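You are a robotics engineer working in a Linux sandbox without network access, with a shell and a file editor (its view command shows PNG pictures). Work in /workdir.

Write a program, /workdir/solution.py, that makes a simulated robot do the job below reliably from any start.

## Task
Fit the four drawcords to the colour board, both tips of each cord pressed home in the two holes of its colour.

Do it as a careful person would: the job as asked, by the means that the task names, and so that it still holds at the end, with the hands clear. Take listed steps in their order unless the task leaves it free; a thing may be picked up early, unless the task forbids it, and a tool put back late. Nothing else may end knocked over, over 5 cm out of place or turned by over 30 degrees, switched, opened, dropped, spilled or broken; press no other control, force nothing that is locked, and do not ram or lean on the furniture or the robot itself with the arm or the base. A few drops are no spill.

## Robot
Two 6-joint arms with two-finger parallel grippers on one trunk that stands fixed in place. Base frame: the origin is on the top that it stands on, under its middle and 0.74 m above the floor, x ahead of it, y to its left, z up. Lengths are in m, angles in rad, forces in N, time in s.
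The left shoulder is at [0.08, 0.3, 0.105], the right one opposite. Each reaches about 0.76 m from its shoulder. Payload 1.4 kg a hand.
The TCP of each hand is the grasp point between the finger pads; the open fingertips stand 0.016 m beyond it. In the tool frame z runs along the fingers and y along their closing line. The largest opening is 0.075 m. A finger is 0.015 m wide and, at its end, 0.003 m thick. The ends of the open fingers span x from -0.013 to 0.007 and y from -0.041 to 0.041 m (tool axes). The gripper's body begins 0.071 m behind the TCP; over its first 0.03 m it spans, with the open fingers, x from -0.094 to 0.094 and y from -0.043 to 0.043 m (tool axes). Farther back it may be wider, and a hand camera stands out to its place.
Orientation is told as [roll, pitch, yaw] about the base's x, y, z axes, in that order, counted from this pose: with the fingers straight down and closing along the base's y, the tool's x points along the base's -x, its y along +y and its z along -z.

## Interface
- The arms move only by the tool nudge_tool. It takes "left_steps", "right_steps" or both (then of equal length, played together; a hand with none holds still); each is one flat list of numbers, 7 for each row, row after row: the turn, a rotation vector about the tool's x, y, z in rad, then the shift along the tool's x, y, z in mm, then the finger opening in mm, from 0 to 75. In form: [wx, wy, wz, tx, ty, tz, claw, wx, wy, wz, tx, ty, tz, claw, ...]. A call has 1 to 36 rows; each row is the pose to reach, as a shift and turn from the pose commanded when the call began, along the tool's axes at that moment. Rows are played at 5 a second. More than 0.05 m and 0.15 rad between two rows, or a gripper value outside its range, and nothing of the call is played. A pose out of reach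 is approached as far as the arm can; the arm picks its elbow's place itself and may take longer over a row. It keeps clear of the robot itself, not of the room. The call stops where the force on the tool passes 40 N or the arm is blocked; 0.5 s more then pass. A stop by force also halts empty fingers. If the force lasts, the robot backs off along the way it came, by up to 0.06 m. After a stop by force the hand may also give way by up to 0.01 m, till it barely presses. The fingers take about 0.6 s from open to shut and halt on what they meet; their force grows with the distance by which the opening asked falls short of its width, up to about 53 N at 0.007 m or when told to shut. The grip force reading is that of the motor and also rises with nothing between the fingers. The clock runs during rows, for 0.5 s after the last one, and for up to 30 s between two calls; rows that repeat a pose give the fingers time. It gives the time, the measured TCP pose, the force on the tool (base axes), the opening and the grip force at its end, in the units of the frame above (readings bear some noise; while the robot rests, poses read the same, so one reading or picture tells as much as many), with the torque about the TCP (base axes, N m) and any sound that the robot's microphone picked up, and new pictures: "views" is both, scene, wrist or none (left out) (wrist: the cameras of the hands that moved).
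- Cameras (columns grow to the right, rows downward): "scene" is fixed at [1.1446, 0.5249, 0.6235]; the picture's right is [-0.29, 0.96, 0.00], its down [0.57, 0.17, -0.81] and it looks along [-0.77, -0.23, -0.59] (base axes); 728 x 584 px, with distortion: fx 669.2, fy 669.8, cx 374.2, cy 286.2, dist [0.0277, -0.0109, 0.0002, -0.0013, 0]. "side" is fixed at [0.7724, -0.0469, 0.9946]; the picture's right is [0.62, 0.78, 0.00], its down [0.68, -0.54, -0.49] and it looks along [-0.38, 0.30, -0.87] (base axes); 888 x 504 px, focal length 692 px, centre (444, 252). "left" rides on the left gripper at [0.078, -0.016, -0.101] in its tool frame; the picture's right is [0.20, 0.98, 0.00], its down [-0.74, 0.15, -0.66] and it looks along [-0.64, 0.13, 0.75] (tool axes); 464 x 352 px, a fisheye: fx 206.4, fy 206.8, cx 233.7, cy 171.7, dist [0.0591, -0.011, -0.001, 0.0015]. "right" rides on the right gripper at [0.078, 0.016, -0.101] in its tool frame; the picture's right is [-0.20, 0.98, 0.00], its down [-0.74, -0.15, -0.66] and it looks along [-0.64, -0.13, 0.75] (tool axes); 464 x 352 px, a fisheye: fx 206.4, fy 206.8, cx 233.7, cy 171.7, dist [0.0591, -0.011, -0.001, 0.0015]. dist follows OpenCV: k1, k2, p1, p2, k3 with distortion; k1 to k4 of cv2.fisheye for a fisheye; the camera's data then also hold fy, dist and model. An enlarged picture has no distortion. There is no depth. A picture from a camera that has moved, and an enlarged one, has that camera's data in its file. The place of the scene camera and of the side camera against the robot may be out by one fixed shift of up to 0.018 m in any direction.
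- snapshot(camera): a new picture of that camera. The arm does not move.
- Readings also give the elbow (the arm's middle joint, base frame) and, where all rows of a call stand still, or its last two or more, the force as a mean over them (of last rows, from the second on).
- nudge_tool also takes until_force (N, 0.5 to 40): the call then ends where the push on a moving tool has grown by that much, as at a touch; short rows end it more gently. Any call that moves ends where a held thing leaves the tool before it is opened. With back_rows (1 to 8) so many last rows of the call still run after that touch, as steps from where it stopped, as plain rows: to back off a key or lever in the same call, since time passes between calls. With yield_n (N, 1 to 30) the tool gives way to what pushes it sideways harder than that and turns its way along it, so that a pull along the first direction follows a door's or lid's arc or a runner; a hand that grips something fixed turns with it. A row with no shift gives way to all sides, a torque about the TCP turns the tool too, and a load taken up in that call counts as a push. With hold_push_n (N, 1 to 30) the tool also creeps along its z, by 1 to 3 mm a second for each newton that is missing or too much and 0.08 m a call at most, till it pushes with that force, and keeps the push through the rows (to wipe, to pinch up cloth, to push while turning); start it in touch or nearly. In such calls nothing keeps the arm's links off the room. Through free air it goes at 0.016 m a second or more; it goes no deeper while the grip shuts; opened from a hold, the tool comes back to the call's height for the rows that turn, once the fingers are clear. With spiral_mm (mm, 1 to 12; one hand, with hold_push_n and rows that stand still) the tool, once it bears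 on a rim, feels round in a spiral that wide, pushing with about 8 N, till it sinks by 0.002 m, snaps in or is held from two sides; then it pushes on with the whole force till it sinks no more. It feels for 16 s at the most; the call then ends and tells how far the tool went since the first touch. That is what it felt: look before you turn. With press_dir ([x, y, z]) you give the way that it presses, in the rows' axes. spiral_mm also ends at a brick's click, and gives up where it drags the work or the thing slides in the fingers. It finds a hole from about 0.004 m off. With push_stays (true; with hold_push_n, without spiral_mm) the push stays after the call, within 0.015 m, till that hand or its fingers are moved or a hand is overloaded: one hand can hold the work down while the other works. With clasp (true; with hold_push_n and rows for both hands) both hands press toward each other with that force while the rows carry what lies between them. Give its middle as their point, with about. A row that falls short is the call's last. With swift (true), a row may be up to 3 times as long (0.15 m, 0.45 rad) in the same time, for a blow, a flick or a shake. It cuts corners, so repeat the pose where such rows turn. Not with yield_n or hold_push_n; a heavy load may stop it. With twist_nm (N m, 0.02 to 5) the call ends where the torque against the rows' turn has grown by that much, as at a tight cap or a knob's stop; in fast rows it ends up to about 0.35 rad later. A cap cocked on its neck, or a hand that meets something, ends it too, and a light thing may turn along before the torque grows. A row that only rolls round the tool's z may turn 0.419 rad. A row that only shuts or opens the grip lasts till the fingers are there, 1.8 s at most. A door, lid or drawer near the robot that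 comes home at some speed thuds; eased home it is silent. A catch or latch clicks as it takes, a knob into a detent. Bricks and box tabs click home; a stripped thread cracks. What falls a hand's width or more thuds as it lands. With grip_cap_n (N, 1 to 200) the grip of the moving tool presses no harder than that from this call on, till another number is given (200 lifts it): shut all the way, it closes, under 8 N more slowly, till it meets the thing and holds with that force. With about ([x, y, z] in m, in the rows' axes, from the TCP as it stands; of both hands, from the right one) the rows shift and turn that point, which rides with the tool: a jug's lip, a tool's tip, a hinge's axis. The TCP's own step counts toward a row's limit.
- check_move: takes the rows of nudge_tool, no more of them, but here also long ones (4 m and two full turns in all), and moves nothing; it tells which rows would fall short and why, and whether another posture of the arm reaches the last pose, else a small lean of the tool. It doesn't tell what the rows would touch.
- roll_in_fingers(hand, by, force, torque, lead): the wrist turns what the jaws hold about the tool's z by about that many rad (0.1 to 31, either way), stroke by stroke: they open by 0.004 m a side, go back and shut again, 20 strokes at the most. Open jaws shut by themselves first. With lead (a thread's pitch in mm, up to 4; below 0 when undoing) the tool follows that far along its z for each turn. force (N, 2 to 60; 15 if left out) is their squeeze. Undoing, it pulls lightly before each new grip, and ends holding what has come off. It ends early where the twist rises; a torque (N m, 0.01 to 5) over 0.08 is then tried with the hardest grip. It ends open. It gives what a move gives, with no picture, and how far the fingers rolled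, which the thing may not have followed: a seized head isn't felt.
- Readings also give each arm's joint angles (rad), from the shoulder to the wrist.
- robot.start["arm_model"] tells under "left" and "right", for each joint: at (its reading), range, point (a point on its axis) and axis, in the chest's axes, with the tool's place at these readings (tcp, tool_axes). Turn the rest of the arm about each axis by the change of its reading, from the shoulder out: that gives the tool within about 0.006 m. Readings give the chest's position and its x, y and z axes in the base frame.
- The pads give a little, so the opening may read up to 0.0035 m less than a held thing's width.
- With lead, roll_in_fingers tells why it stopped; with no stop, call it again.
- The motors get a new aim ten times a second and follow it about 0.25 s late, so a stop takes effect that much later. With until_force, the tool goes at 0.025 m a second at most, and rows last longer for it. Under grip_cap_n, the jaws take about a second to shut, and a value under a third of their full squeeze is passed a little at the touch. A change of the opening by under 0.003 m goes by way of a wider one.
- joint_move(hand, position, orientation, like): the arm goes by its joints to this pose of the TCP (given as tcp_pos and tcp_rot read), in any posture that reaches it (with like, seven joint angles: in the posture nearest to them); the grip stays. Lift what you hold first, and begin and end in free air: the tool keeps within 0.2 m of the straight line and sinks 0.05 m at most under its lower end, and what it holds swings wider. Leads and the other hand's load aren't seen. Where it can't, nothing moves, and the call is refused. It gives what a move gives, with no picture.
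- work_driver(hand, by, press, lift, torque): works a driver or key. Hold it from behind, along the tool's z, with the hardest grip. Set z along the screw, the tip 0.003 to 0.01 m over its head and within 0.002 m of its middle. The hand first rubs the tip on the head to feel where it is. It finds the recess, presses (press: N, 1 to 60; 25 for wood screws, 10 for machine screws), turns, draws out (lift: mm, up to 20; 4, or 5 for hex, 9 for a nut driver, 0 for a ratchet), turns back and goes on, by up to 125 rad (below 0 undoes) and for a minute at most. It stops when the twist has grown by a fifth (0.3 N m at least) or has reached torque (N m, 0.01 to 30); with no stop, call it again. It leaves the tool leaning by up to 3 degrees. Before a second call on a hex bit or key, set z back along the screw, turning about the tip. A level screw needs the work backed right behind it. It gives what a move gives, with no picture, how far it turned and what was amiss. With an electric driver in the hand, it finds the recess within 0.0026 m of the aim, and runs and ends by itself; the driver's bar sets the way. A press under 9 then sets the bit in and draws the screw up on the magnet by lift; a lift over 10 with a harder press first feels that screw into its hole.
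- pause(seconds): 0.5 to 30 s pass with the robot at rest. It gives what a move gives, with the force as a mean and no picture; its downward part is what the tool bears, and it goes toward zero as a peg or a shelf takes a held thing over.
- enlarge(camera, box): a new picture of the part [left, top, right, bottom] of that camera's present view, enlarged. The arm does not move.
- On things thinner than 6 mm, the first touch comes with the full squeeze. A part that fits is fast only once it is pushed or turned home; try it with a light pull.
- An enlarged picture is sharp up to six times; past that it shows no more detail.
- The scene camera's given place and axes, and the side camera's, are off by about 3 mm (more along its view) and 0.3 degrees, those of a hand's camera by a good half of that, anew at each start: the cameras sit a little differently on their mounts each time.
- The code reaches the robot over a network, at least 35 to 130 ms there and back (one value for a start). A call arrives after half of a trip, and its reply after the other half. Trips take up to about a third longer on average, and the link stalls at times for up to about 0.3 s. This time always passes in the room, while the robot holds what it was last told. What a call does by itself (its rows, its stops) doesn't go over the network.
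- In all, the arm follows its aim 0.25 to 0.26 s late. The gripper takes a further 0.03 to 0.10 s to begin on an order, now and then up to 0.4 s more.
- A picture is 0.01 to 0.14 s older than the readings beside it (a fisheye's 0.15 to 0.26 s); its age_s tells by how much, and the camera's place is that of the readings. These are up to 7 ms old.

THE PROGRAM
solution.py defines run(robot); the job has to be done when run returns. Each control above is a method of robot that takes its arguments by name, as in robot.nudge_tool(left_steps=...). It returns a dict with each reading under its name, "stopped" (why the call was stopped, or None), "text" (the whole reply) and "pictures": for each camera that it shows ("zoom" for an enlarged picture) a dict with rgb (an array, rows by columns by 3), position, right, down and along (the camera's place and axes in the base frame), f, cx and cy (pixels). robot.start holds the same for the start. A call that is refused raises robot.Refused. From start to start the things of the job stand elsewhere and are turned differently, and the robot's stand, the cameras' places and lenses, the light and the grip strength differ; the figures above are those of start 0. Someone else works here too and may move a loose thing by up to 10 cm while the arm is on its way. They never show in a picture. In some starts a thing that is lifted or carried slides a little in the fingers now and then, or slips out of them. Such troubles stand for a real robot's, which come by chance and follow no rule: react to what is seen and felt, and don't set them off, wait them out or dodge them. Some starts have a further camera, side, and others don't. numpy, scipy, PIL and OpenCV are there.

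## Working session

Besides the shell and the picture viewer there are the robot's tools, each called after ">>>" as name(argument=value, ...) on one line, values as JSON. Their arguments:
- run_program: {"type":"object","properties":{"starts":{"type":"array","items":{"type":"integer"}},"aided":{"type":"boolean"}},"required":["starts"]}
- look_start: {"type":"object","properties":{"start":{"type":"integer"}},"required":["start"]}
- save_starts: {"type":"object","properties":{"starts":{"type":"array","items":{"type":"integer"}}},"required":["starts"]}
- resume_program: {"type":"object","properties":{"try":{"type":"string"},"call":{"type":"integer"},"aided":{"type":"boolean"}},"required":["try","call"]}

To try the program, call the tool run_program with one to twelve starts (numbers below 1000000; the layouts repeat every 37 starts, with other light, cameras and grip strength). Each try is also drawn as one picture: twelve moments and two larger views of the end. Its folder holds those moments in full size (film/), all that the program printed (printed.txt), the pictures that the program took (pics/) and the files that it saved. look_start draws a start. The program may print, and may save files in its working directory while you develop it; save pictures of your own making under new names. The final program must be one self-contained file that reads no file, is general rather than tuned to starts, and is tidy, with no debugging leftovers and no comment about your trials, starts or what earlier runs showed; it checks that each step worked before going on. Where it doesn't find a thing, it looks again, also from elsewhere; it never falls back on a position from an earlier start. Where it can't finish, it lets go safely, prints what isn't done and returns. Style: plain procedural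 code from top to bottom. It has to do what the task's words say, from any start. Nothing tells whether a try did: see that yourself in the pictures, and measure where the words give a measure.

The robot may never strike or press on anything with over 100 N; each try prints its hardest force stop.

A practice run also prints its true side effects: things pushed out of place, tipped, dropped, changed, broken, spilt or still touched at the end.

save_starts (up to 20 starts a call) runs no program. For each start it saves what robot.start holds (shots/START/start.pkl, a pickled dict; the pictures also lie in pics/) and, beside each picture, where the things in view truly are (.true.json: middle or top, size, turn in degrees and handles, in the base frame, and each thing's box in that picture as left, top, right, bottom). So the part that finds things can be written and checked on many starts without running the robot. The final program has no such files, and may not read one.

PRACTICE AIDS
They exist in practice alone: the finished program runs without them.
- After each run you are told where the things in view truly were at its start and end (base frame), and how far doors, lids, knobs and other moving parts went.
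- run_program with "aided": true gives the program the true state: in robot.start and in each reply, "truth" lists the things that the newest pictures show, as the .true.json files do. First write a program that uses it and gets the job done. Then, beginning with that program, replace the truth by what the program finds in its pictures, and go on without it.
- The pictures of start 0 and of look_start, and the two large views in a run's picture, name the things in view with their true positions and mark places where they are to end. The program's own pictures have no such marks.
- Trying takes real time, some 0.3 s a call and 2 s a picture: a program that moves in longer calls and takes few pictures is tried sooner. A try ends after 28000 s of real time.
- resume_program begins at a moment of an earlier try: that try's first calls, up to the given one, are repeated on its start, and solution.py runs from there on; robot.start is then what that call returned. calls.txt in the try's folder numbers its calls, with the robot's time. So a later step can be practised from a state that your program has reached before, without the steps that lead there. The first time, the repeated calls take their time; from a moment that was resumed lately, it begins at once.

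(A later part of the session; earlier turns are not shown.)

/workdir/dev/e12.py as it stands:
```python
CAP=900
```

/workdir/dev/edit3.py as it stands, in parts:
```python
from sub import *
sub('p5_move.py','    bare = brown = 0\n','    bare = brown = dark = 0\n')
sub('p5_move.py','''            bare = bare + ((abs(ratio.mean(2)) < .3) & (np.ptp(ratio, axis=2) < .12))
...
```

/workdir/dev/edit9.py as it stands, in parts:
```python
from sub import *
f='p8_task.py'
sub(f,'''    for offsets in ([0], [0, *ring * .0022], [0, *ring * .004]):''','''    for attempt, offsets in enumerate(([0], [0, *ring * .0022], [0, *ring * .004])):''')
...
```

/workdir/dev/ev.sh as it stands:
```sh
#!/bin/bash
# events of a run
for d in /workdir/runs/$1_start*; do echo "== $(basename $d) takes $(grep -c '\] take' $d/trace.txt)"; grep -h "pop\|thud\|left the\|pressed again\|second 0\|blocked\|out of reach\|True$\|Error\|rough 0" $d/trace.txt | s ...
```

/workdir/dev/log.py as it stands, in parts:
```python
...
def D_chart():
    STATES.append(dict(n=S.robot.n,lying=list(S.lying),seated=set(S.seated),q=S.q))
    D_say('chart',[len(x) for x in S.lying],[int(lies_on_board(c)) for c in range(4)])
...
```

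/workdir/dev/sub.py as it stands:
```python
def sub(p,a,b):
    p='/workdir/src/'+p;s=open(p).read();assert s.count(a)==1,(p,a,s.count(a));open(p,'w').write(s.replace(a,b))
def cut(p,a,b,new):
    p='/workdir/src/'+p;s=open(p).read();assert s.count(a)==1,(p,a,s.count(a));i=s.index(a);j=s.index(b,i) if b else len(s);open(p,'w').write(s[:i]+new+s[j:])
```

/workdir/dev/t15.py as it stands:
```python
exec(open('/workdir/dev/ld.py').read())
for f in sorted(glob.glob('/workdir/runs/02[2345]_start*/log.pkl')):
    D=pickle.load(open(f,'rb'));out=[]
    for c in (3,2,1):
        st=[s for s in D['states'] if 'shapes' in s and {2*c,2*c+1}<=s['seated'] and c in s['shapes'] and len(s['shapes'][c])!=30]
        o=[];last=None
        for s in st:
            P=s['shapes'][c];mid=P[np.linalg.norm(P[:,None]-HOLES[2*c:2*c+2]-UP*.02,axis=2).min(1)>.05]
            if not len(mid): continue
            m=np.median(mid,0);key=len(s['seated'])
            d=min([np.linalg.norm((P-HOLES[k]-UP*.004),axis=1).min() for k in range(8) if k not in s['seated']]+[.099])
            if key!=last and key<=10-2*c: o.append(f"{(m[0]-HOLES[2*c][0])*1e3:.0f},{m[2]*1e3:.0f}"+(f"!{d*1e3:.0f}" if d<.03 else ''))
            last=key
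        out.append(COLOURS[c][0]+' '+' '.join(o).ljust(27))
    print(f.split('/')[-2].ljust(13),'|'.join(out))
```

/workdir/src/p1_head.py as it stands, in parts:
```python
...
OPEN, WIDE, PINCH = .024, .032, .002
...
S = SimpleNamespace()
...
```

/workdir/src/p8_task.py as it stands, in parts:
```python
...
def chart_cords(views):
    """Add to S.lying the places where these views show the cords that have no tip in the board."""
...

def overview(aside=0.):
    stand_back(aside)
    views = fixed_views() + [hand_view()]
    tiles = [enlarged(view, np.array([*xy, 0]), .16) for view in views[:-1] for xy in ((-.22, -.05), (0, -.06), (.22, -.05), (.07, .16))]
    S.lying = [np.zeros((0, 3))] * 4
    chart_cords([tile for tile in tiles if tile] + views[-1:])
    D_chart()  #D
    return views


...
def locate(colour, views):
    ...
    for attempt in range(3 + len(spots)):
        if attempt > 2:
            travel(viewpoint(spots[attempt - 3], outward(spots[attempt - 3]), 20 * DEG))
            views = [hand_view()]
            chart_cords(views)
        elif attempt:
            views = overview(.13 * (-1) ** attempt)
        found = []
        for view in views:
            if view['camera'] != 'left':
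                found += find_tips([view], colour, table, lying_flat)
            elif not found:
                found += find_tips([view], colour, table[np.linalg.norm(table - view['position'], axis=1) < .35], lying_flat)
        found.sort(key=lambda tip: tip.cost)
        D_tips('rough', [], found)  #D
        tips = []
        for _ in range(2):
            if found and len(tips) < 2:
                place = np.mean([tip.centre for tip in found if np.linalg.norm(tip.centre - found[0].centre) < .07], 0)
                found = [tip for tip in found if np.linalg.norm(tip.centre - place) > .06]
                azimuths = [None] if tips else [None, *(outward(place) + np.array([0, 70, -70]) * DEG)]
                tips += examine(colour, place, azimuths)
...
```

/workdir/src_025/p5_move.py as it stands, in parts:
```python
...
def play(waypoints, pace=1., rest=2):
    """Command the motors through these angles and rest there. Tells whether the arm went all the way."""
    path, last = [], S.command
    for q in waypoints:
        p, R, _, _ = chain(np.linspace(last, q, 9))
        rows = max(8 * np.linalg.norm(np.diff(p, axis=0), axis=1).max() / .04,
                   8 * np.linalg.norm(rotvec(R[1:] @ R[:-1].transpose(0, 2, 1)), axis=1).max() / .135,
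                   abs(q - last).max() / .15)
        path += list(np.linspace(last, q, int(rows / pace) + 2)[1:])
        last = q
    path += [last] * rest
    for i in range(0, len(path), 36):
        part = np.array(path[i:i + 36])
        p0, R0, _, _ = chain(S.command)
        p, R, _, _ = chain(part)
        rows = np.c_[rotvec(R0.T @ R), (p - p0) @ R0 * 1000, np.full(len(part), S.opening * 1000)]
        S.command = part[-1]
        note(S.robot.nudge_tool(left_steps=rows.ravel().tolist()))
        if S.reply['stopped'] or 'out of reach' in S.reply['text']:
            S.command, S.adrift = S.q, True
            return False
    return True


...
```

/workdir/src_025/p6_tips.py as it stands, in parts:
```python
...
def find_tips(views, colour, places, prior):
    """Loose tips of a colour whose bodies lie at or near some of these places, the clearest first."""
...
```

View /workdir/viz/m1.png

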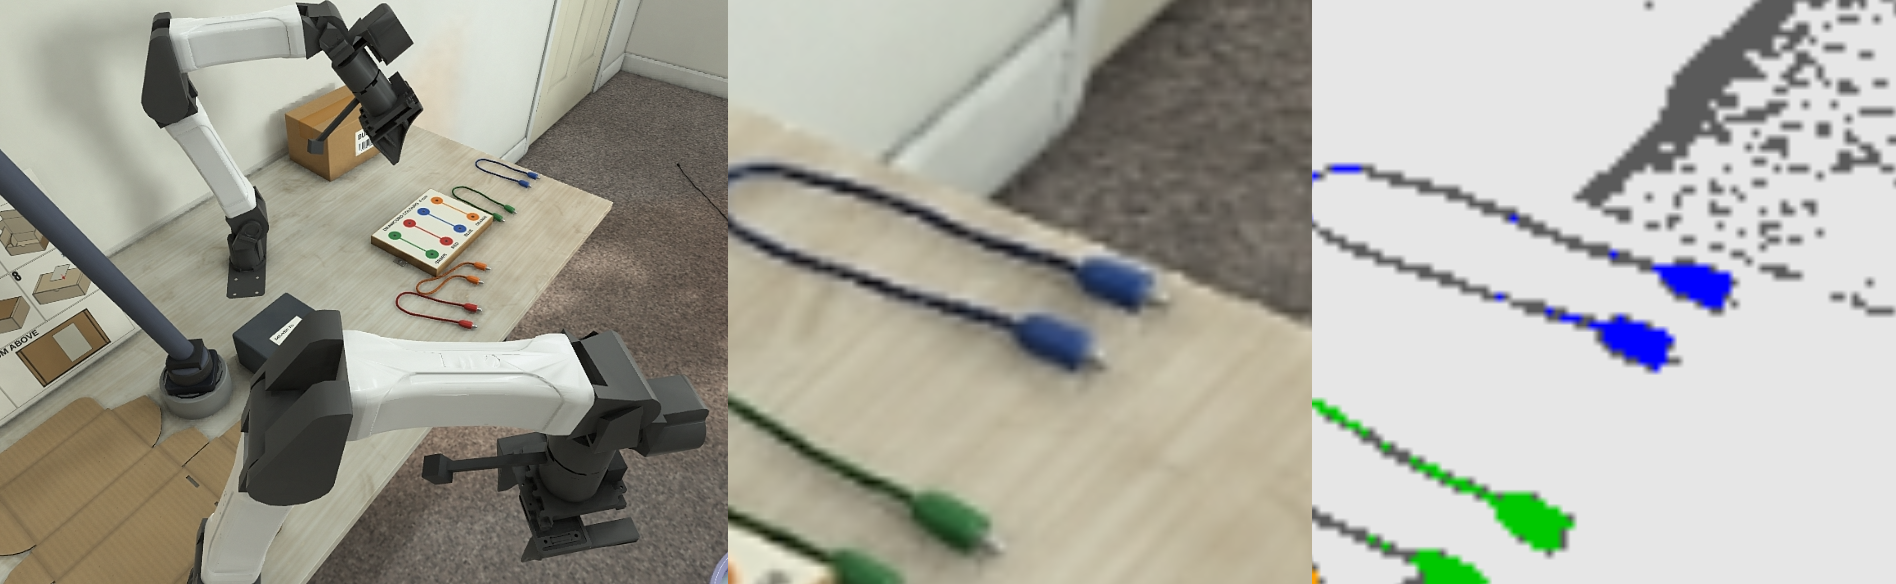

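```bash
cd /workdir; cat > dev/edit10.py <<'EOF'
from sub import *
f='p8_task.py'
sub(f,'''    S.lying = [np.zeros((0, 3))] * 4
    chart_cords([tile for tile in tiles if tile] + views[-1:])
    D_chart()  #D
    return views
''','''    views += [tile for tile in tiles if tile]
    S.lying = [np.zeros((0, 3))] * 4
    chart_cords(views[len(S.fixed):])
    D_chart()  #D
    return views
''')
sub(f,'''def overview(aside=0.):
''','''def overview(aside=0.):
    """Chart the loose cords anew. Gives the views: those of the fixed cameras, the hand's, and enlarged parts."""
''')
sub(f,'''        for view in views:
            if view['camera'] != 'left':
                found += find_tips([view], colour, table, lying_flat)
            elif not found:
                found += find_tips([view], colour, table[np.linalg.norm(table - view['position'], axis=1) < .35], lying_flat)
''','''        for k, view in enumerate(views):
            if k < len(S.fixed) or not found:
                near = np.linalg.norm(table - view['position'], axis=1) < (.35 if view['camera'] == 'left' else 9)
                found += find_tips([view], colour, table[near], lying_flat)
''')
EOF
cd dev; python3 edit10.py; cd ..; for f in runs/02[45]_start*/trace.txt; do grep -B2 -A2 "left the" $f | cut -c1-330 | sed "s/^/$(basename $(dirname $f)) /" ; done | grep -v "\] down" | head -70
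```

```text
024_start10 [421 605s] shut [1.5, 0.8, -1.1] F [0.1, -0.3, 4.4] open 0.0108
024_start10    ! 422 607.5 stopped in row 11 (left hand): the held thing left the tool; the commanded pose is now the measured one ['stopped in row 11 (left hand): the held thing left the tool; the commanded pose is now the measured one']
024_start10 [439 621s] chart [619, 0, 0, 0] [0, 0, 0, 0]
024_start10 [439 621s] rough 4 g[124, 225, 7] az7 tilt99 p[0.69] b0.05 e[-2, -3, 1]/90 | g[119, 153, 6] az-1 tilt90 p[0.69] b0.06 e[-2, -2, 0]/90 
024_start15 [161 244s] take 0.002 slant -130 cost 0.41 [ 0.55 -0.33 -0.77] [311.1, 105.1, 15.9]
024_start15    ! 168 260.5 stopped in row 3 (left hand): the held thing left the tool; the commanded pose is now the measured one ['stopped in row 3 (left hand): the held thing left the tool; the commanded pose is now the measured one']
024_start15 [168 260s] shut [0.6, 2.0, 1.9] F [0.7, 0.6, 0.7] open 0.0032
024_start15    ! 169 261.4 stopped in row 2 (left hand): the held thing left the tool; the commanded pose is now the measured one ['stopped in row 2 (left hand): the held thing left the tool; the commanded pose is now the measured one']
024_start15 [184 288s] chart [420, 328, 383, 0] [0, 0, 0, 0]
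024_start15 [184 288s] rough 2 b[91, 221, 7] az17 tilt85 p[0.71] b0.05 e[-3, -1, 1]/90 | b[99, 135, 6] az1 tilt88 p[0.68] b0.08 e[-2, -1, 0]/90 
024_start16 [259 358s] shut [1.3, 0.0, 0.6] F [-3.2, -1.6, -0.5] open 0.0116
024_start16    ! 260 361.9 stopped in row 14 (left hand): the held thing left the tool; the commanded pose is now the measured one ['stopped in row 14 (left hand): the held thing left the tool; the commanded pose is now the measured one']
024_start16 [279 391s] shapes {2: (106, [28, 30, 5], [98, 100, 139])}
024_start16 [279 391s] second 1 b[54, 94, 14] az115 tilt39 p[0.88 0.89 0.8  0.37 0.79] b0.06 e[-1, -3, 1]/40 
024_start6 [72 105s] shut [-0.7, 0.5, -0.7] F [-1.5, -0.5, 4.0] open 0.0121
024_start6    ! 73 107.9 stopped in row 11 (left hand): the held thing left the tool; the commanded pose is now the measured one ['stopped in row 11 (left hand): the held thing left the tool; the commanded pose is now the measured one']
024_start6 [86 121s] chart [369, 438, 180, 594] [0, 0, 0, 0]
024_start6 [86 121s] rough 2 o[78, 181, 6] az35 tilt93 p[0.8] b0.01 e[-3, 0, -4]/108 | o[85, 137, 7] az30 tilt93 p[0.68] b0.01 e[-3, 0, -2]/104 
024_start6 --
024_start6 [167 214s] take 0.002 slant -90 cost 0.18 [ 0.  0. -1.] [-30.4, 163.7, 16.0]
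024_start6    ! 173 228.9 stopped in row 2 (left hand): the held thing left the tool; the commanded pose is now the measured one ['stopped in row 2 (left hand): the held thing left the tool; the commanded pose is now the measured one']
024_start6 [173 229s] shut [0.4, -1.7, -1.0] F [0.3, -0.7, -0.7] open 0.0035
024_start6    ! 174 229.9 stopped in row 2 (left hand): the held thing left the tool; the commanded pose is now the measured one ['stopped in row 2 (left hand): the held thing left the tool; the commanded pose is now the measured one']
024_start6    ! 175 231.3 stopped in row 2 (left hand): the held thing left the tool; the commanded pose is now the measured one ['stopped in row 2 (left hand): the held thing left the tool; the commanded pose is now the measured one']
024_start6    ! 176 232.2 stopped in row 2 (left hand): the held thing left the tool; the commanded pose is now the measured one ['stopped in row 2 (left hand): the held thing left the tool; the commanded pose is now the measured one']
024_start6 [188 240s] chart [369, 437, 180, 514] [0, 0, 0, 0]
024_start6 [188 240s] rough 1 o[101, 144, 7] az1 tilt84 p[0.7] b0.02 e[-2, 0, -2]/106 
024_start6 --
024_start6 [217 266s] take 0.002 slant -110 cost -0.77 [ 0.17  0.29 -0.94] [-31.4, 185.5, 16.9]
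024_start6    ! 223 283.9 stopped in row 3 (left hand): the held thing left the tool; the commanded pose is now the measured one ['stopped in row 3 (left hand): the held thing left the tool; the commanded pose is now the measured one']
024_start6 [223 284s] shut [-0.7, -0.9, -1.1] F [-1.3, -0.3, 0.0] open 0.0034
024_start6 [238 308s] chart [369, 436, 180, 606] [0, 0, 0, 0]
025_start133 [237 345s] take 0.002 slant -125 cost 0.29 [ 0.55 -0.18 -0.82] [283.5, 47.3, 16.4]
025_start133    ! 243 361.3 stopped in row 3 (left hand): the held thing left the tool; the commanded pose is now the measured one ['stopped in row 3 (left hand): the held thing left the tool; the commanded pose is now the measured one']
025_start133 [243 361s] shut [1.1, -1.3, 2.4] F [4.4, 2.8, 0.9] open 0.0036
025_start133    ! 244 362.2 stopped in row 2 (left hand): the held thing left the tool; the commanded pose is now the measured one ['stopped in row 2 (left hand): the held thing left the tool; the commanded pose is now the measured one']
025_start133 [260 388s] chart [528, 254, 451, 0] [0, 0, 0, 0]
025_start133 [260 388s] rough 2 b[117, 208, 7] az15 tilt84 p[0.67] b0.07 e[-3, -2, 1]/90 | b[117, 162, 7] az11 tilt84 p[0.66] b0.06 e[-2, -1, 1]/90 
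025_start134 [85 121s] again 1 o[91, 95, 11] az137 tilt50 p[0.45 0.83] b0.05 e[-1, -2, 0]/51 
025_start134    ! 90 129.0 stopped in row 4 (left hand): the held thing left the tool; the commanded pose is now the measured one ['stopped in row 4 (left hand): the held thing left the tool; the commanded pose is now the measured one']
025_start134 [90 129s] shut [1.9, 3.0, 0.9] F [1.0, 0.7, -0.1] open 0.0078
025_start134 [105 148s] shapes {3: (153, [34, 46, 5], [120, 108, 121])}
025_start136 [362 527s] shut [0.2, -1.1, 1.7] F [-2.2, 0.2, 0.3] open 0.0118
025_start136    ! 363 530.4 stopped in row 17 (left hand): the held thing left the tool; the commanded pose is now the measured one ['stopped in row 17 (left hand): the held thing left the tool; the commanded pose is now the measured one']
025_start136 [382 559s] shapes {1: (113, [-108, 12, 11], [-30, 98, 122])}
025_start136 [382 559s] second 1 r[-37, 88, 25] az54 tilt42 p[0.77 0.85 0.78 0.61 0.76] b0.03 e[-1, -2, 1]/41 
025_start139 [126 187s] take 0.002 slant -140 cost 0.47 [ 0.76 -0.12 -0.64] [292.7, -65.2, 14.7]
025_start139    ! 133 203.0 stopped in row 3 (left hand): the held thing left the tool; the commanded pose is now the measured one ['stopped in row 3 (left hand): the held thing left the tool; the commanded pose is now the measured one']
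025_start139 [133 203s] shut [1.1, -2.9, 3.0] F [0.2, 0.4, 0.1] open 0.0031
025_start139    ! 134 203.9 stopped in row 2 (left hand): the held thing left the tool; the commanded pose is now the measured one ['stopped in row 2 (left hand): the held thing left the tool; the commanded pose is now the measured one']
025_start139    ! 135 205.4 stopped in row 2 (left hand): the held thing left the tool; the commanded pose is now the measured one ['stopped in row 2 (left hand): the held thing left the tool; the commanded pose is now the measured one']
025_start139    ! 136 206.3 stopped in row 2 (left hand): the held thing left the tool; the commanded pose is now the measured one ['stopped in row 2 (left hand): the held thing left the tool; the commanded pose is now the measured one']
025_start139    ! 137 207.3 stopped in row 2 (left hand): the held thing left the tool; the commanded pose is now the measured one ['stopped in row 2 (left hand): the held thing left the tool; the commanded pose is now the measured one']
025_start139 [148 217s] chart [264, 222, 181, 0] [0, 0, 0, 0]
025_start139 [148 217s] rough 2 b[211, -174, 6] az-128 tilt90 p[0.74] b0.04 e[-2, -2, 0]/90 | b[261, -209, 7] az-118 tilt86 p[0.8] b0.04 e[-2, -1, 1]/90 
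025_start140 [83 130s] again 1 o[112, 53, 16] az107 tilt17 p[0.8 0.7] b0.02 e[-1, -1, 0]/18 
025_start140    ! 88 139.1 stopped in row 2 (left hand): the held thing left the tool; the commanded pose is now the measured one ['stopped in row 2 (left hand): the held thing left the tool; the commanded pose is now the measured one']
025_start140 [88 139s] shut [0.4, 0.6, -2.8] F [0.2, -0.1, 0.3] open 0.0038
025_start140    ! 89 140.0 stopped in row 1 (left hand): the held thing left the tool; the commanded pose is now the measured one ['stopped in row 1 (left hand): the held thing left the tool; the commanded pose is now the measured one']
025_start140 [107 175s] shapes {3: (130, [24, 46, 5], [162, 203, 153])}
025_start140 [107 175s] second 1 o[155, 197, 8] az3 tilt69 p[0.97 0.9  0.87 0.79] b0.01 e[-1, -2, 0]/68 
025_start141 [110 140s] again 1 o[122, 41, 16] az91 tilt18 p[0.83 0.58 0.76] b0.03 e[-1, -1, 0]/19 
025_start141    ! 116 148.8 stopped in row 2 (left hand): the held thing left the tool; the commanded pose is now the measured one ['stopped in row 2 (left hand): the held thing left the tool; the commanded pose is now the measured one']
025_start141 [116 149s] shut [1.3, 2.1, -0.8] F [-2.8, -2.5, -1.4] open 0.0036
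025_start141    ! 117 149.8 stopped in row 3 (left hand): the held thing left the tool; the commanded pose is now the measured one ['stopped in row 3 (left hand): the held thing left the tool; the commanded pose is now the measured one']
025_start141 [137 182s] shapes {3: (103, [48, 46, 5], [186, 194, 74])}
025_start141 [137 182s] second 1 o[181, 189, 9] az8 tilt68 p[0.97 0.88 0.87 0.81 0.85] b0.02 e[-2, -2, 1]/68 
025_start141 --
025_start141 [322 433s] take 0.002 slant 90 cost 0.31 [ 0.  0. -1.] [-286.0, 53.3, 16.0]
025_start141    ! 329 452.7 stopped in row 2 (left hand): the held thing left the tool; the commanded pose is now the measured one ['stopped in row 2 (left hand): the held thing left the tool; the commanded pose is now the measured one']
```

```bash
cd /workdir; cat > dev/edit11.py <<'EOF'
from sub import *
f='p5_move.py'
sub(f,'''        if S.reply['stopped'] or 'out of reach' in S.reply['text']:
''','''        if S.opening == PINCH and 'left the tool' in (S.reply['stopped'] or '') and S.reply['left_opening'] > PINCH + .0007:
            # A lightly pinched cord can read as lost while it still keeps the fingers apart.
            S.command, reached = S.q, i + np.linalg.norm(part - S.q, axis=1).argmin()
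            return reached + 1 == len(path) or play(path[reached + 1:], rest=0)
        if S.reply['stopped'] or 'out of reach' in S.reply['text']:
''')
EOF
cd dev; python3 edit11.py; cd ..; dev/build.sh mix 1 dev/e12.py; cp -r src src_031; python3 -c "print([(x,x+148,(x+148)%37) for x in (19,31,32,35,2,11,17,21,24,26,27,33,34,36)])"
```

```text
[(19, 167, 19), (31, 179, 31), (32, 180, 32), (35, 183, 35), (2, 150, 2), (11, 159, 11), (17, 165, 17), (21, 169, 21), (24, 172, 24), (26, 174, 26), (27, 175, 27), (33, 181, 33), (34, 182, 34), (36, 184, 36)]
```

>>> run_program(starts=[167,179,180,183,150,159,165,175], aided=true)

```text
start 167: the program ran to its end; ended at 1240 s after 780 calls; force stops 0; side effects: none; picture: runs/031_start167/film.png
truly, at the start (base frame, m): green drawcord middle [0.599, 0.448, 0.003]; green cord tip middle [0.621, 0.368, 0.006], turned 29.0 degrees; green cord tip middle [0.658, 0.388, 0.006], turned 29.0 degrees; red drawcord middle [0.206, 0.11, 0.003]; red cord tip middle [0.269, 0.052, 0.006], turned 71.0 degrees; red cord tip middle [0.283, 0.092, 0.006], turned 71.0 degrees; blue drawcord middle [0.646, 0.54, 0.003]; blue cord tip middle [0.65, 0.457, 0.006], turned 17.0 degrees; blue cord tip middle [0.691, 0.469, 0.006], turned 17.0 degrees; orange drawcord middle [0.385, 0.198, 0.003]; orange cord tip middle [0.454, 0.151, 0.006], turned 71.0 degrees; orange cord tip middle [0.468, 0.191, 0.006], turned 71.0 degrees; stock carton middle [0.272, 0.675, 0.06], turned 41.0 degrees; mailer right front ear middle [0.107, -0.21, 0.002], turned to -0.0 degrees (shut 90.0, open 0.0); mailer right inner wall middle [0.098, -0.1, 0.002], turned to 0.0 degrees (shut 90.0, open 0.0); mailer right wall top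 middle [0.076, -0.122, 0.002], turned to 0.0 degrees (shut 90.0, open 0.0)
truly, at the end (base frame, m): green drawcord middle [0.372, 0.293, 0.103]; green cord tip middle [0.352, 0.32, 0.029], turned -20.0 degrees; green cord tip middle [0.416, 0.256, 0.029], turned 99.0 degrees; red drawcord middle [0.442, 0.356, 0.079]; red cord tip middle [0.451, 0.292, 0.029], turned -70.0 degrees; red cord tip middle [0.388, 0.355, 0.029], turned -20.0 degrees; blue drawcord middle [0.459, 0.348, 0.087]; blue cord tip middle [0.487, 0.327, 0.03], turned 118.0 degrees; blue cord tip middle [0.423, 0.39, 0.029], turned -15.0 degrees; orange drawcord middle [0.474, 0.406, 0.071]; orange cord tip middle [0.459, 0.426, 0.03], turned -14.0 degrees; orange cord tip middle [0.522, 0.362, 0.029], turned 168.0 degrees; mailer right front ear middle [0.107, -0.21, 0.002], turned to -0.0 degrees (shut 90.0, open 0.0); label middle [0.168, 0.023, 0.075], turned 45.0 degrees; mailer right inner wall middle [0.098, -0.1, 0.002], turned to 0.0 degrees (shut 90.0, open 0.0); label feeder middle [0.141, 0.05, 0.038], turned 45.0 degrees
truly, parts that move: mailer right front ear turns from 90 (shut) to 0 (open) degrees: -0 at the start, -0 to -0 on the way, -0 at the end; mailer right inner wall turns from 90 (shut) to 0 (open) degrees: 0 at the start, 0 to 0 on the way, 0 at the end; mailer right wall top turns from 90 (shut) to 0 (open) degrees: 0 at the start, 0 to 0 on the way, 0 at the end; mailer front wall turns from 90 (shut) to 0 (open) degrees: 0 at the start, 0 to 0 on the way, 0 at the end
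Done: all four cords are fitted.
calls 780 pictures 326 cpu 146 no side [0, 1, 2, 3, 4, 5, 6, 7]

start 179: the program ran to its end; ended at 1100 s after 735 calls; force stops 0; side effects: none; picture: runs/031_start179/film.png
truly, at the start (base frame, m): green drawcord middle [0.511, 0.464, 0.003]; green cord tip middle [0.58, 0.413, 0.006], turned 75.0 degrees; green cord tip middle [0.592, 0.454, 0.006], turned 75.0 degrees; red drawcord middle [0.185, 0.178, 0.003]; red cord tip middle [0.215, 0.1, 0.006], turned 36.0 degrees; red cord tip middle [0.249, 0.125, 0.006], turned 36.0 degrees; blue drawcord middle [0.513, 0.551, 0.003]; blue cord tip middle [0.59, 0.518, 0.006], turned 81.0 degrees; blue cord tip middle [0.597, 0.559, 0.006], turned 81.0 degrees; orange drawcord middle [0.432, 0.202, 0.003]; orange cord tip middle [0.472, 0.17, 0.006], turned 21.0 degrees; orange cord tip middle [0.511, 0.185, 0.006], turned 22.0 degrees; stock carton middle [0.272, 0.675, 0.06], turned 41.0 degrees; mailer right front ear middle [0.107, -0.21, 0.002], turned to -0.0 degrees (shut 90.0, open 0.0); mailer right inner wall middle [0.098, -0.1, 0.002], turned to 0.0 degrees (shut 90.0, open 0.0); mailer right wall top middle [0.076, -0.122, 0.002], turned to 0.0 degrees (shut 90.0, open 0.0)
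truly, at the end (base frame, m): green drawcord middle [0.364, 0.284, 0.098]; green cord tip middle [0.352, 0.32, 0.03], turned -25.0 degrees; green cord tip middle [0.416, 0.256, 0.029], turned 101.0 degrees; red drawcord middle [0.406, 0.329, 0.095]; red cord tip middle [0.387, 0.355, 0.029], turned -25.0 degrees; red cord tip middle [0.451, 0.292, 0.029], turned 16.0 degrees; blue drawcord middle [0.454, 0.346, 0.089]; blue cord tip middle [0.487, 0.327, 0.029], turned 106.0 degrees; blue cord tip middle [0.423, 0.391, 0.029], turned -15.0 degrees; orange drawcord middle [0.499, 0.433, 0.068]; orange cord tip middle [0.458, 0.426, 0.029], turned -8.0 degrees; orange cord tip middle [0.522, 0.362, 0.029], turned -104.0 degrees; mailer right front ear middle [0.107, -0.21, 0.002], turned to -0.0 degrees (shut 90.0, open 0.0); label middle [0.168, 0.023, 0.075], turned 45.0 degrees; label feeder middle [0.141, 0.05, 0.038], turned 45.0 degrees; mailer right inner wall middle [0.098, -0.1, 0.002], turned to 0.0 degrees (shut 90.0, open 0.0)
truly, parts that move: mailer right front ear turns from 90 (shut) to 0 (open) degrees: -0 at the start, -0 to -0 on the way, -0 at the end; mailer right inner wall turns from 90 (shut) to 0 (open) degrees: 0 at the start, 0 to 0 on the way, 0 at the end; mailer right wall top turns from 90 (shut) to 0 (open) degrees: 0 at the start, 0 to 0 on the way, 0 at the end; mailer front wall turns from 90 (shut) to 0 (open) degrees: 0 at the start, 0 to 0 on the way, 0 at the end
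Done: all four cords are fitted.
calls 735 pictures 320 cpu 130 no side [0, 1, 2, 3, 4, 5, 6, 7]

start 180: the simulator could not run this start; take another

start 183: the program ran to its end; ended at 1145 s after 712 calls; force stops 0; side effects: none; picture: runs/031_start183/film.png
truly, at the start (base frame, m): green drawcord middle [0.547, 0.437, 0.003]; green cord tip middle [0.612, 0.379, 0.006], turned 78.0 degrees; green cord tip middle [0.621, 0.42, 0.006], turned 78.0 degrees; red drawcord middle [0.264, 0.083, 0.003]; red cord tip middle [0.335, 0.04, 0.006], turned 73.0 degrees; red cord tip middle [0.347, 0.08, 0.006], turned 73.0 degrees; blue drawcord middle [0.678, 0.418, 0.003]; blue cord tip middle [0.718, 0.345, 0.006], turned 43.0 degrees; blue cord tip middle [0.749, 0.374, 0.006], turned 43.0 degrees; orange drawcord middle [0.311, 0.26, 0.003]; orange cord tip middle [0.317, 0.176, 0.006], turned 19.0 degrees; orange cord tip middle [0.357, 0.19, 0.006], turned 19.0 degrees; mailer right front ear middle [0.107, -0.21, 0.002], turned to -0.0 degrees (shut 90.0, open 0.0); label middle [0.168, 0.023, 0.075], turned 45.0 degrees; label feeder middle [0.141, 0.05, 0.038], turned 45.0 degrees; mailer right inner wall middle [0.098, -0.1, 0.002], turned to 0.0 degrees (shut 90.0, open 0.0)
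truly, at the end (base frame, m): green drawcord middle [0.366, 0.274, 0.085]; green cord tip middle [0.416, 0.256, 0.029], turned 60.0 degrees; green cord tip middle [0.352, 0.32, 0.029], turned -25.0 degrees; red drawcord middle [0.419, 0.292, 0.063]; red cord tip middle [0.388, 0.355, 0.029], turned 150.0 degrees; red cord tip middle [0.451, 0.291, 0.029], turned -111.0 degrees; blue drawcord middle [0.456, 0.35, 0.094]; blue cord tip middle [0.487, 0.327, 0.029], turned 114.0 degrees; blue cord tip middle [0.423, 0.391, 0.029], turned -15.0 degrees; orange drawcord middle [0.491, 0.384, 0.102]; orange cord tip middle [0.522, 0.362, 0.029], turned -13.0 degrees; orange cord tip middle [0.459, 0.426, 0.029], turned -125.0 degrees; mailer right front ear middle [0.107, -0.21, 0.002], turned to -0.0 degrees (shut 90.0, open 0.0); label middle [0.168, 0.023, 0.075], turned 45.0 degrees; mailer right inner wall middle [0.098, -0.1, 0.002], turned to 0.0 degrees (shut 90.0, open 0.0); label feeder middle [0.141, 0.05, 0.038], turned 45.0 degrees
truly, parts that move: mailer right front ear turns from 90 (shut) to 0 (open) degrees: -0 at the start, -0 to -0 on the way, -0 at the end; mailer right inner wall turns from 90 (shut) to 0 (open) degrees: 0 at the start, 0 to 0 on the way, 0 at the end; mailer right wall top turns from 90 (shut) to 0 (open) degrees: 0 at the start, 0 to 0 on the way, 0 at the end; mailer front wall turns from 90 (shut) to 0 (open) degrees: 0 at the start, 0 to 0 on the way, 0 at the end
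Done: all four cords are fitted.
calls 712 pictures 300 cpu 145 no side [0, 1, 2, 3, 4, 5, 6, 7]

start 150: the program ran to its end; ended at 806 s after 498 calls; force stops 0; side effects: none; picture: runs/031_start150/film.png
truly, at the start (base frame, m): green drawcord middle [0.515, 0.487, 0.003]; green cord tip middle [0.573, 0.427, 0.006], turned 59.0 degrees; green cord tip middle [0.595, 0.463, 0.006], turned 59.0 degrees; red drawcord middle [0.305, 0.107, 0.003]; red cord tip middle [0.351, 0.037, 0.006], turned 49.0 degrees; red cord tip middle [0.379, 0.069, 0.006], turned 48.0 degrees; blue drawcord middle [0.635, 0.483, 0.003]; blue cord tip middle [0.705, 0.438, 0.006], turned 73.0 degrees; blue cord tip middle [0.718, 0.478, 0.006], turned 73.0 degrees; orange drawcord middle [0.375, 0.182, 0.003]; orange cord tip middle [0.452, 0.151, 0.006], turned 83.0 degrees; orange cord tip middle [0.457, 0.193, 0.006], turned 83.0 degrees; stock carton middle [0.272, 0.675, 0.06], turned 41.0 degrees; mailer right front ear middle [0.107, -0.21, 0.002], turned to -0.0 degrees (shut 90.0, open 0.0); mailer right inner wall middle [0.098, -0.1, 0.002], turned to 0.0 degrees (shut 90.0, open 0.0); mailer right wall top middle [0.076, -0.122, 0.002], turned to 0.0 degrees (shut 90.0, open 0.0)
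truly, at the end (base frame, m): green drawcord middle [0.373, 0.294, 0.103]; green cord tip middle [0.352, 0.32, 0.029], turned -25.0 degrees; green cord tip middle [0.416, 0.256, 0.029], turned 96.0 degrees; red drawcord middle [0.408, 0.327, 0.103]; red cord tip middle [0.388, 0.355, 0.029], turned -25.0 degrees; red cord tip middle [0.451, 0.291, 0.029], turned 105.0 degrees; blue drawcord middle [0.436, 0.358, 0.101]; blue cord tip middle [0.423, 0.391, 0.029], turned -14.0 degrees; blue cord tip middle [0.487, 0.327, 0.029], turned 109.0 degrees; orange drawcord middle [0.487, 0.383, 0.09]; orange cord tip middle [0.521, 0.362, 0.029], turned 102.0 degrees; orange cord tip middle [0.458, 0.426, 0.029], turned -10.0 degrees; mailer right front ear middle [0.107, -0.21, 0.002], turned to -0.0 degrees (shut 90.0, open 0.0); label middle [0.168, 0.023, 0.075], turned 45.0 degrees; label feeder middle [0.141, 0.05, 0.038], turned 45.0 degrees; mailer right inner wall middle [0.098, -0.1, 0.002], turned to 0.0 degrees (shut 90.0, open 0.0)
truly, parts that move: mailer right front ear turns from 90 (shut) to 0 (open) degrees: -0 at the start, -0 to -0 on the way, -0 at the end; mailer right inner wall turns from 90 (shut) to 0 (open) degrees: 0 at the start, 0 to 0 on the way, 0 at the end; mailer right wall top turns from 90 (shut) to 0 (open) degrees: 0 at the start, 0 to 0 on the way, 0 at the end; mailer front wall turns from 90 (shut) to 0 (open) degrees: 0 at the start, 0 to 0 on the way, 0 at the end
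Done: all four cords are fitted.
calls 498 pictures 216 cpu 89 no side [0, 1, 2, 3, 4, 5, 6, 7]

start 159: the program ran to its end; ended at 648 s after 413 calls; force stops 1, the hardest at 40 N; side effects: none; picture: runs/031_start159/film.png
truly, at the start (base frame, m): green drawcord middle [0.542, 0.471, 0.003]; green cord tip middle [0.611, 0.424, 0.006], turned 69.0 degrees; green cord tip middle [0.626, 0.463, 0.006], turned 69.0 degrees; red drawcord middle [0.286, 0.108, 0.003]; red cord tip middle [0.325, 0.032, 0.006], turned 42.0 degrees; red cord tip middle [0.363, 0.072, 0.006], turned 50.0 degrees; blue drawcord middle [0.546, 0.585, 0.003]; blue cord tip middle [0.594, 0.516, 0.006], turned 49.0 degrees; blue cord tip middle [0.621, 0.547, 0.006], turned 49.0 degrees; orange drawcord middle [0.373, 0.165, 0.003]; orange cord tip middle [0.447, 0.125, 0.006], turned 76.0 degrees; orange cord tip middle [0.456, 0.162, 0.006], turned 73.0 degrees; stock carton middle [0.272, 0.675, 0.06], turned 41.0 degrees; mailer right front ear middle [0.107, -0.21, 0.002], turned to -0.0 degrees (shut 90.0, open 0.0); mailer right inner wall middle [0.098, -0.1, 0.002], turned to 0.0 degrees (shut 90.0, open 0.0); mailer right wall top middle [0.076, -0.122, 0.002], turned to 0.0 degrees (shut 90.0, open 0.0)
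truly, at the end (base frame, m): green drawcord middle [0.367, 0.268, 0.092]; green cord tip middle [0.415, 0.256, 0.029], turned 92.0 degrees; green cord tip middle [0.352, 0.32, 0.029], turned -25.0 degrees; red drawcord middle [0.417, 0.333, 0.106]; red cord tip middle [0.388, 0.355, 0.029], turned -24.0 degrees; red cord tip middle [0.451, 0.291, 0.029], turned 150.0 degrees; blue drawcord middle [0.444, 0.362, 0.105]; blue cord tip middle [0.423, 0.391, 0.029], turned -13.0 degrees; blue cord tip middle [0.487, 0.327, 0.029], turned 123.0 degrees; orange drawcord middle [0.472, 0.393, 0.102]; orange cord tip middle [0.458, 0.426, 0.029], turned -10.0 degrees; orange cord tip middle [0.522, 0.362, 0.029], turned 116.0 degrees; mailer right front ear middle [0.107, -0.21, 0.002], turned to -0.0 degrees (shut 90.0, open 0.0); label middle [0.168, 0.023, 0.075], turned 45.0 degrees; label feeder middle [0.141, 0.05, 0.038], turned 45.0 degrees; mailer right inner wall middle [0.098, -0.1, 0.002], turned to 0.0 degrees (shut 90.0, open 0.0)
truly, parts that move: mailer right front ear turns from 90 (shut) to 0 (open) degrees: -0 at the start, -0 to -0 on the way, -0 at the end; mailer right inner wall turns from 90 (shut) to 0 (open) degrees: 0 at the start, 0 to 0 on the way, 0 at the end; mailer right wall top turns from 90 (shut) to 0 (open) degrees: 0 at the start, 0 to 0 on the way, 0 at the end; mailer front wall turns from 90 (shut) to 0 (open) degrees: 0 at the start, 0 to 0 on the way, 0 at the end
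Done: all four cords are fitted.
calls 413 pictures 169 cpu 64 no side [0, 1, 2, 3, 4, 5, 6, 7]

start 165: the program ran to its end; ended at 1075 s after 727 calls; force stops 0; side effects: none; picture: runs/031_start165/film.png
truly, at the start (base frame, m): green drawcord middle [0.479, 0.532, 0.003]; green cord tip middle [0.522, 0.46, 0.006], turned 45.0 degrees; green cord tip middle [0.552, 0.49, 0.006], turned 45.0 degrees; red drawcord middle [0.284, 0.114, 0.003]; red cord tip middle [0.336, 0.048, 0.006], turned 53.0 degrees; red cord tip middle [0.361, 0.081, 0.006], turned 53.0 degrees; blue drawcord middle [0.723, 0.497, 0.003]; blue cord tip middle [0.74, 0.415, 0.006], turned 26.0 degrees; blue cord tip middle [0.777, 0.433, 0.006], turned 26.0 degrees; orange drawcord middle [0.245, 0.177, 0.004]; orange cord tip middle [0.296, 0.11, 0.006], turned 52.0 degrees; orange cord tip middle [0.321, 0.143, 0.006], turned 52.0 degrees; mailer right front ear middle [0.107, -0.21, 0.002], turned to -0.0 degrees (shut 90.0, open 0.0); label middle [0.168, 0.023, 0.075], turned 45.0 degrees; label feeder middle [0.141, 0.05, 0.038], turned 45.0 degrees; mailer right inner wall middle [0.098, -0.1, 0.002], turned to 0.0 degrees (shut 90.0, open 0.0)
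truly, at the end (base frame, m): green drawcord middle [0.372, 0.292, 0.104]; green cord tip middle [0.352, 0.32, 0.029], turned -19.0 degrees; green cord tip middle [0.416, 0.256, 0.029], turned 102.0 degrees; red drawcord middle [0.424, 0.316, 0.095]; red cord tip middle [0.452, 0.292, 0.03], turned 68.0 degrees; red cord tip middle [0.388, 0.355, 0.029], turned -35.0 degrees; blue drawcord middle [0.45, 0.368, 0.107]; blue cord tip middle [0.423, 0.39, 0.029], turned -17.0 degrees; blue cord tip middle [0.487, 0.327, 0.03], turned 156.0 degrees; orange drawcord middle [0.482, 0.4, 0.078]; orange cord tip middle [0.522, 0.362, 0.03], turned -70.0 degrees; orange cord tip middle [0.459, 0.426, 0.03], turned 169.0 degrees; mailer right front ear middle [0.107, -0.21, 0.002], turned to -0.0 degrees (shut 90.0, open 0.0); label middle [0.168, 0.023, 0.075], turned 45.0 degrees; label feeder middle [0.141, 0.05, 0.038], turned 45.0 degrees; mailer right inner wall middle [0.098, -0.1, 0.002], turned to 0.0 degrees (shut 90.0, open 0.0)
truly, parts that move: mailer right front ear turns from 90 (shut) to 0 (open) degrees: -0 at the start, -0 to -0 on the way, -0 at the end; mailer right inner wall turns from 90 (shut) to 0 (open) degrees: 0 at the start, 0 to 0 on the way, 0 at the end; mailer right wall top turns from 90 (shut) to 0 (open) degrees: 0 at the start, 0 to 0 on the way, 0 at the end; mailer front wall turns from 90 (shut) to 0 (open) degrees: 0 at the start, 0 to 0 on the way, 0 at the end
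Done: all four cords are fitted.
calls 727 pictures 343 cpu 119 side [0, 1, 2, 3, 4, 5, 6, 7]

start 175: the program ran to its end; ended at 814 s after 599 calls; force stops 0; side effects: none; picture: runs/031_start175/film.png
truly, at the start (base frame, m): green drawcord middle [0.54, 0.381, 0.023]; green cord tip middle [0.595, 0.331, 0.006], turned 55.0 degrees; green cord tip middle [0.619, 0.366, 0.006], turned 55.0 degrees; red drawcord middle [0.302, 0.119, 0.003]; red cord tip middle [0.3, 0.035, 0.006], turned 14.0 degrees; red cord tip middle [0.341, 0.045, 0.006], turned 14.0 degrees; blue drawcord middle [0.61, 0.422, 0.003]; blue cord tip middle [0.681, 0.378, 0.006], turned 73.0 degrees; blue cord tip middle [0.694, 0.418, 0.006], turned 73.0 degrees; orange drawcord middle [0.305, 0.173, 0.004]; orange cord tip middle [0.351, 0.105, 0.006], turned 50.0 degrees; orange cord tip middle [0.379, 0.133, 0.006], turned 49.0 degrees; stock carton middle [0.272, 0.675, 0.06], turned 41.0 degrees; mailer right front ear middle [0.107, -0.21, 0.002], turned to -0.0 degrees (shut 90.0, open 0.0); mailer right inner wall middle [0.098, -0.1, 0.002], turned to 0.0 degrees (shut 90.0, open 0.0); mailer right wall top middle [0.076, -0.122, 0.002], turned to 0.0 degrees (shut 90.0, open 0.0)
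truly, at the end (base frame, m): green drawcord middle [0.378, 0.278, 0.097]; green cord tip middle [0.352, 0.319, 0.029], turned 114.0 degrees; green cord tip middle [0.416, 0.256, 0.029], turned -161.0 degrees; red drawcord middle [0.421, 0.328, 0.099]; red cord tip middle [0.451, 0.291, 0.029], turned -40.0 degrees; red cord tip middle [0.388, 0.355, 0.029], turned -25.0 degrees; blue drawcord middle [0.454, 0.368, 0.106]; blue cord tip middle [0.423, 0.391, 0.029], turned -16.0 degrees; blue cord tip middle [0.487, 0.326, 0.029], turned 163.0 degrees; orange drawcord middle [0.491, 0.387, 0.092]; orange cord tip middle [0.522, 0.363, 0.029], turned 115.0 degrees; orange cord tip middle [0.458, 0.426, 0.029], turned -10.0 degrees; mailer right front ear middle [0.107, -0.21, 0.002], turned to -0.0 degrees (shut 90.0, open 0.0); label middle [0.168, 0.023, 0.075], turned 45.0 degrees; label feeder middle [0.141, 0.05, 0.038], turned 45.0 degrees; mailer right inner wall middle [0.098, -0.1, 0.002], turned to 0.0 degrees (shut 90.0, open 0.0)
truly, parts that move: mailer right front ear turns from 90 (shut) to 0 (open) degrees: -0 at the start, -0 to -0 on the way, -0 at the end; mailer right inner wall turns from 90 (shut) to 0 (open) degrees: 0 at the start, 0 to 0 on the way, 0 at the end; mailer right wall top turns from 90 (shut) to 0 (open) degrees: 0 at the start, 0 to 0 on the way, 0 at the end; mailer front wall turns from 90 (shut) to 0 (open) degrees: 0 at the start, 0 to 0 on the way, 0 at the end
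Done: all four cords are fitted.
calls 599 pictures 305 cpu 112 side [0, 1, 2, 3, 4, 5, 6, 7]
```

```bash
cd /workdir; dev/ev.sh 031; grep -B8 -A8 "force" runs/031_start159/trace.txt | cut -c1-260; python3 dev/t15.py 2>/dev/null | head -0; sed -i 's/02\[2345\]_start/031_start/' dev/t15.py; python3 dev/t15.py
```

```text
== 031_start150 takes 11
[266 423s] pressed again [1.4, -2.3, -12.9] F [-1.0, -1.0, 13.1]
== 031_start159 takes 8
== 031_start165 takes 16
   ! 143 199.2 None ['heard: pop']
   ! 588 854.6 row 1 the held thing left the tool
   ! 588 854.6 row 1 the held thing left the tool
   ! 588 854.6 row 1 the held thing left the tool
   ! 588 854.6 row 1 the held thing left the tool
== 031_start167 takes 22
[150 239s] pressed again [-2.2, -2.9, -14.5] F [-1.5, 0.3, 14.0]
   ! 209 325.9 row 1 the held thing left the tool
   ! 209 325.9 row 1 the held thing left the tool
   ! 209 325.9 row 1 the held thing left the tool
   ! 209 325.9 row 1 the held thing left the tool
   ! 365 567.2 row 1 the held thing left the tool
   ! 365 567.2 row 1 the held thing left the tool
   ! 365 567.2 row 1 the held thing left the tool
   ! 365 567.2 row 1 the held thing left the tool
   ! 405 616.3 row 1 the held thing left the tool
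   ! 405 616.3 row 1 the held thing left the tool
   ! 405 616.3 row 1 the held thing left the tool
   ! 405 616.3 row 1 the held thing left the tool
   ! 406 617.3 row 2 the held thing left the tool
   ! 572 865.1 row 1 the held thing left the tool
   ! 572 865.1 row 1 the held thing left the tool
   ! 572 865.1 row 1 the held thing left the tool
   ! 572 865.1 row 1 the held thing left the tool
== 031_start175 takes 14
[467 603s] shift to [169.6, 169.8, 19.9] from [223.7, 20.3, 184.9] cost -0.15 True
== 031_start179 takes 18
   ! 148 213.6 None ['heard: thud']
[220 306s] pressed again [-2.4, -1.3, -10.0] F [-0.8, 0.7, 15.1]
== 031_start183 takes 18
[23 38s] survey 9 [2.1 2.9 1.3 1.8 1.5 2.8 2.5 1.3 1.6] [0.7, 1.9, -2.2, -13.1, 29.3, 28.5, 12.5, 12.5, -0.1, 4.9, 4.0, 5.4, 1.2, 0.6, -1.8, -1.9, -1.5, -0.5, -3.5]
[24 38s] ===== orange
[32 43s] chart [415, 304, 271, 593] [0, 0, 0, 0]
[32 43s] rough 2 o[-145, -158, 7] az-53 tilt96 p[0.71] b0.01 e[-1, 0, 1]/90 | o[-113, -139, 7] az-55 tilt96 p[0.7] b0.00 e[-1, -1, 1]/90 
[33 43s] examine 4 o[-145, -159, 6] az-60 tilt88 p[0.83] b0.01 e[-1, -1, 0]/90 | o[-108, -137, 12] az-69 tilt84 p[0.82] b0.02 e[5, 1, 6]/90 
[37 49s] examine 2 o[-114, -140, 6] az-62 tilt90 p[0.83 0.91] b0.01 e[-2, -1, 0]/90 | o[-147, -159, 6] az-60 tilt90 p[0.82 0.87] b0.01 e[-2, -1, 0]/90 
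[37 49s] take 0.006 slant 40 cost 0.08 [ 0.38 -0.67 -0.64] [-154.3, -145.6, 14.7]
[41 54s] again 1 o[-146, -159, 6] az-58 tilt90 p[0.82 0.57] b0.08 e[-2, -1, 0]/90 
   ! 44 58.9 stopped in row 4 (left hand): the force on the tool passed its limit at 40 N (the readings are from after the stop); the commanded pose is now the measured one ['stopped in row 4 (left hand): the force on the tool passed its limit at 40 N (the rea
[44 59s] down [-2.3, -1.7, 1.8] F [0.5, 0.6, -0.4] open 0.0241
[45 60s] shut [-1.1, -0.5, 1.1] F [0.2, -0.8, 0.4] open 0.0104
[54 86s] touch -0.2 [-2.4, -1.3, 9.7]
[58 87s] in hand 1 o[65, 28, 43] az27 tilt1 p[0.65 0.5 ] b0.02 e[-1, -2, 1]/2 | was [-5.3, 0.0, 18.2] 40 now [-5.0, -0.3, 19.2] 38 1 
[58 87s] seating 7 [ 0.5   0.35 -0.79] 0.1
[62 92s] aim [-0.6, -0.1, 1.6] F [0.5, -0.4, 1.0]
[63 94s] press 5 [-0.4, -0.9, -5.8] F [-1.9, -1.0, 9.1]
   ! 64 96.3 None ['heard: snap']
031_start150  o -41,101 -9,105 -10,105     |b -23,130 -21,122 -24,129    |r -4,127 -3,141 -7,115       
031_start159  o -25,116 -24,121 -25,117    |b -9,131 -7,140 -13,133      |r 9,123 17,145 12,121        
031_start165  o -53,87 -11,100 -11,98      |b 1,138 3,143 2,131          |r -35,115 -6,115 -5,109      
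031_start167  o -11,123 15,106 9,106       |b -38,100 -14,107 -13,108    |r 74,91 61,93 67,93          
031_start175  o -41,97 -8,106 -9,107       |b 7,133 11,133 11,137        |r 7,115 9,116 5,108          
031_start179  o 53,81 53,82 49,82          |b -41,107 -16,108 -15,105    |r -6,107 -11,113 -3,107      
031_start183  o -40,123 -87,59 -11,125     |b -46,105 -7,115 -7,116      |r -23,114 -25,123 -37,75     
```

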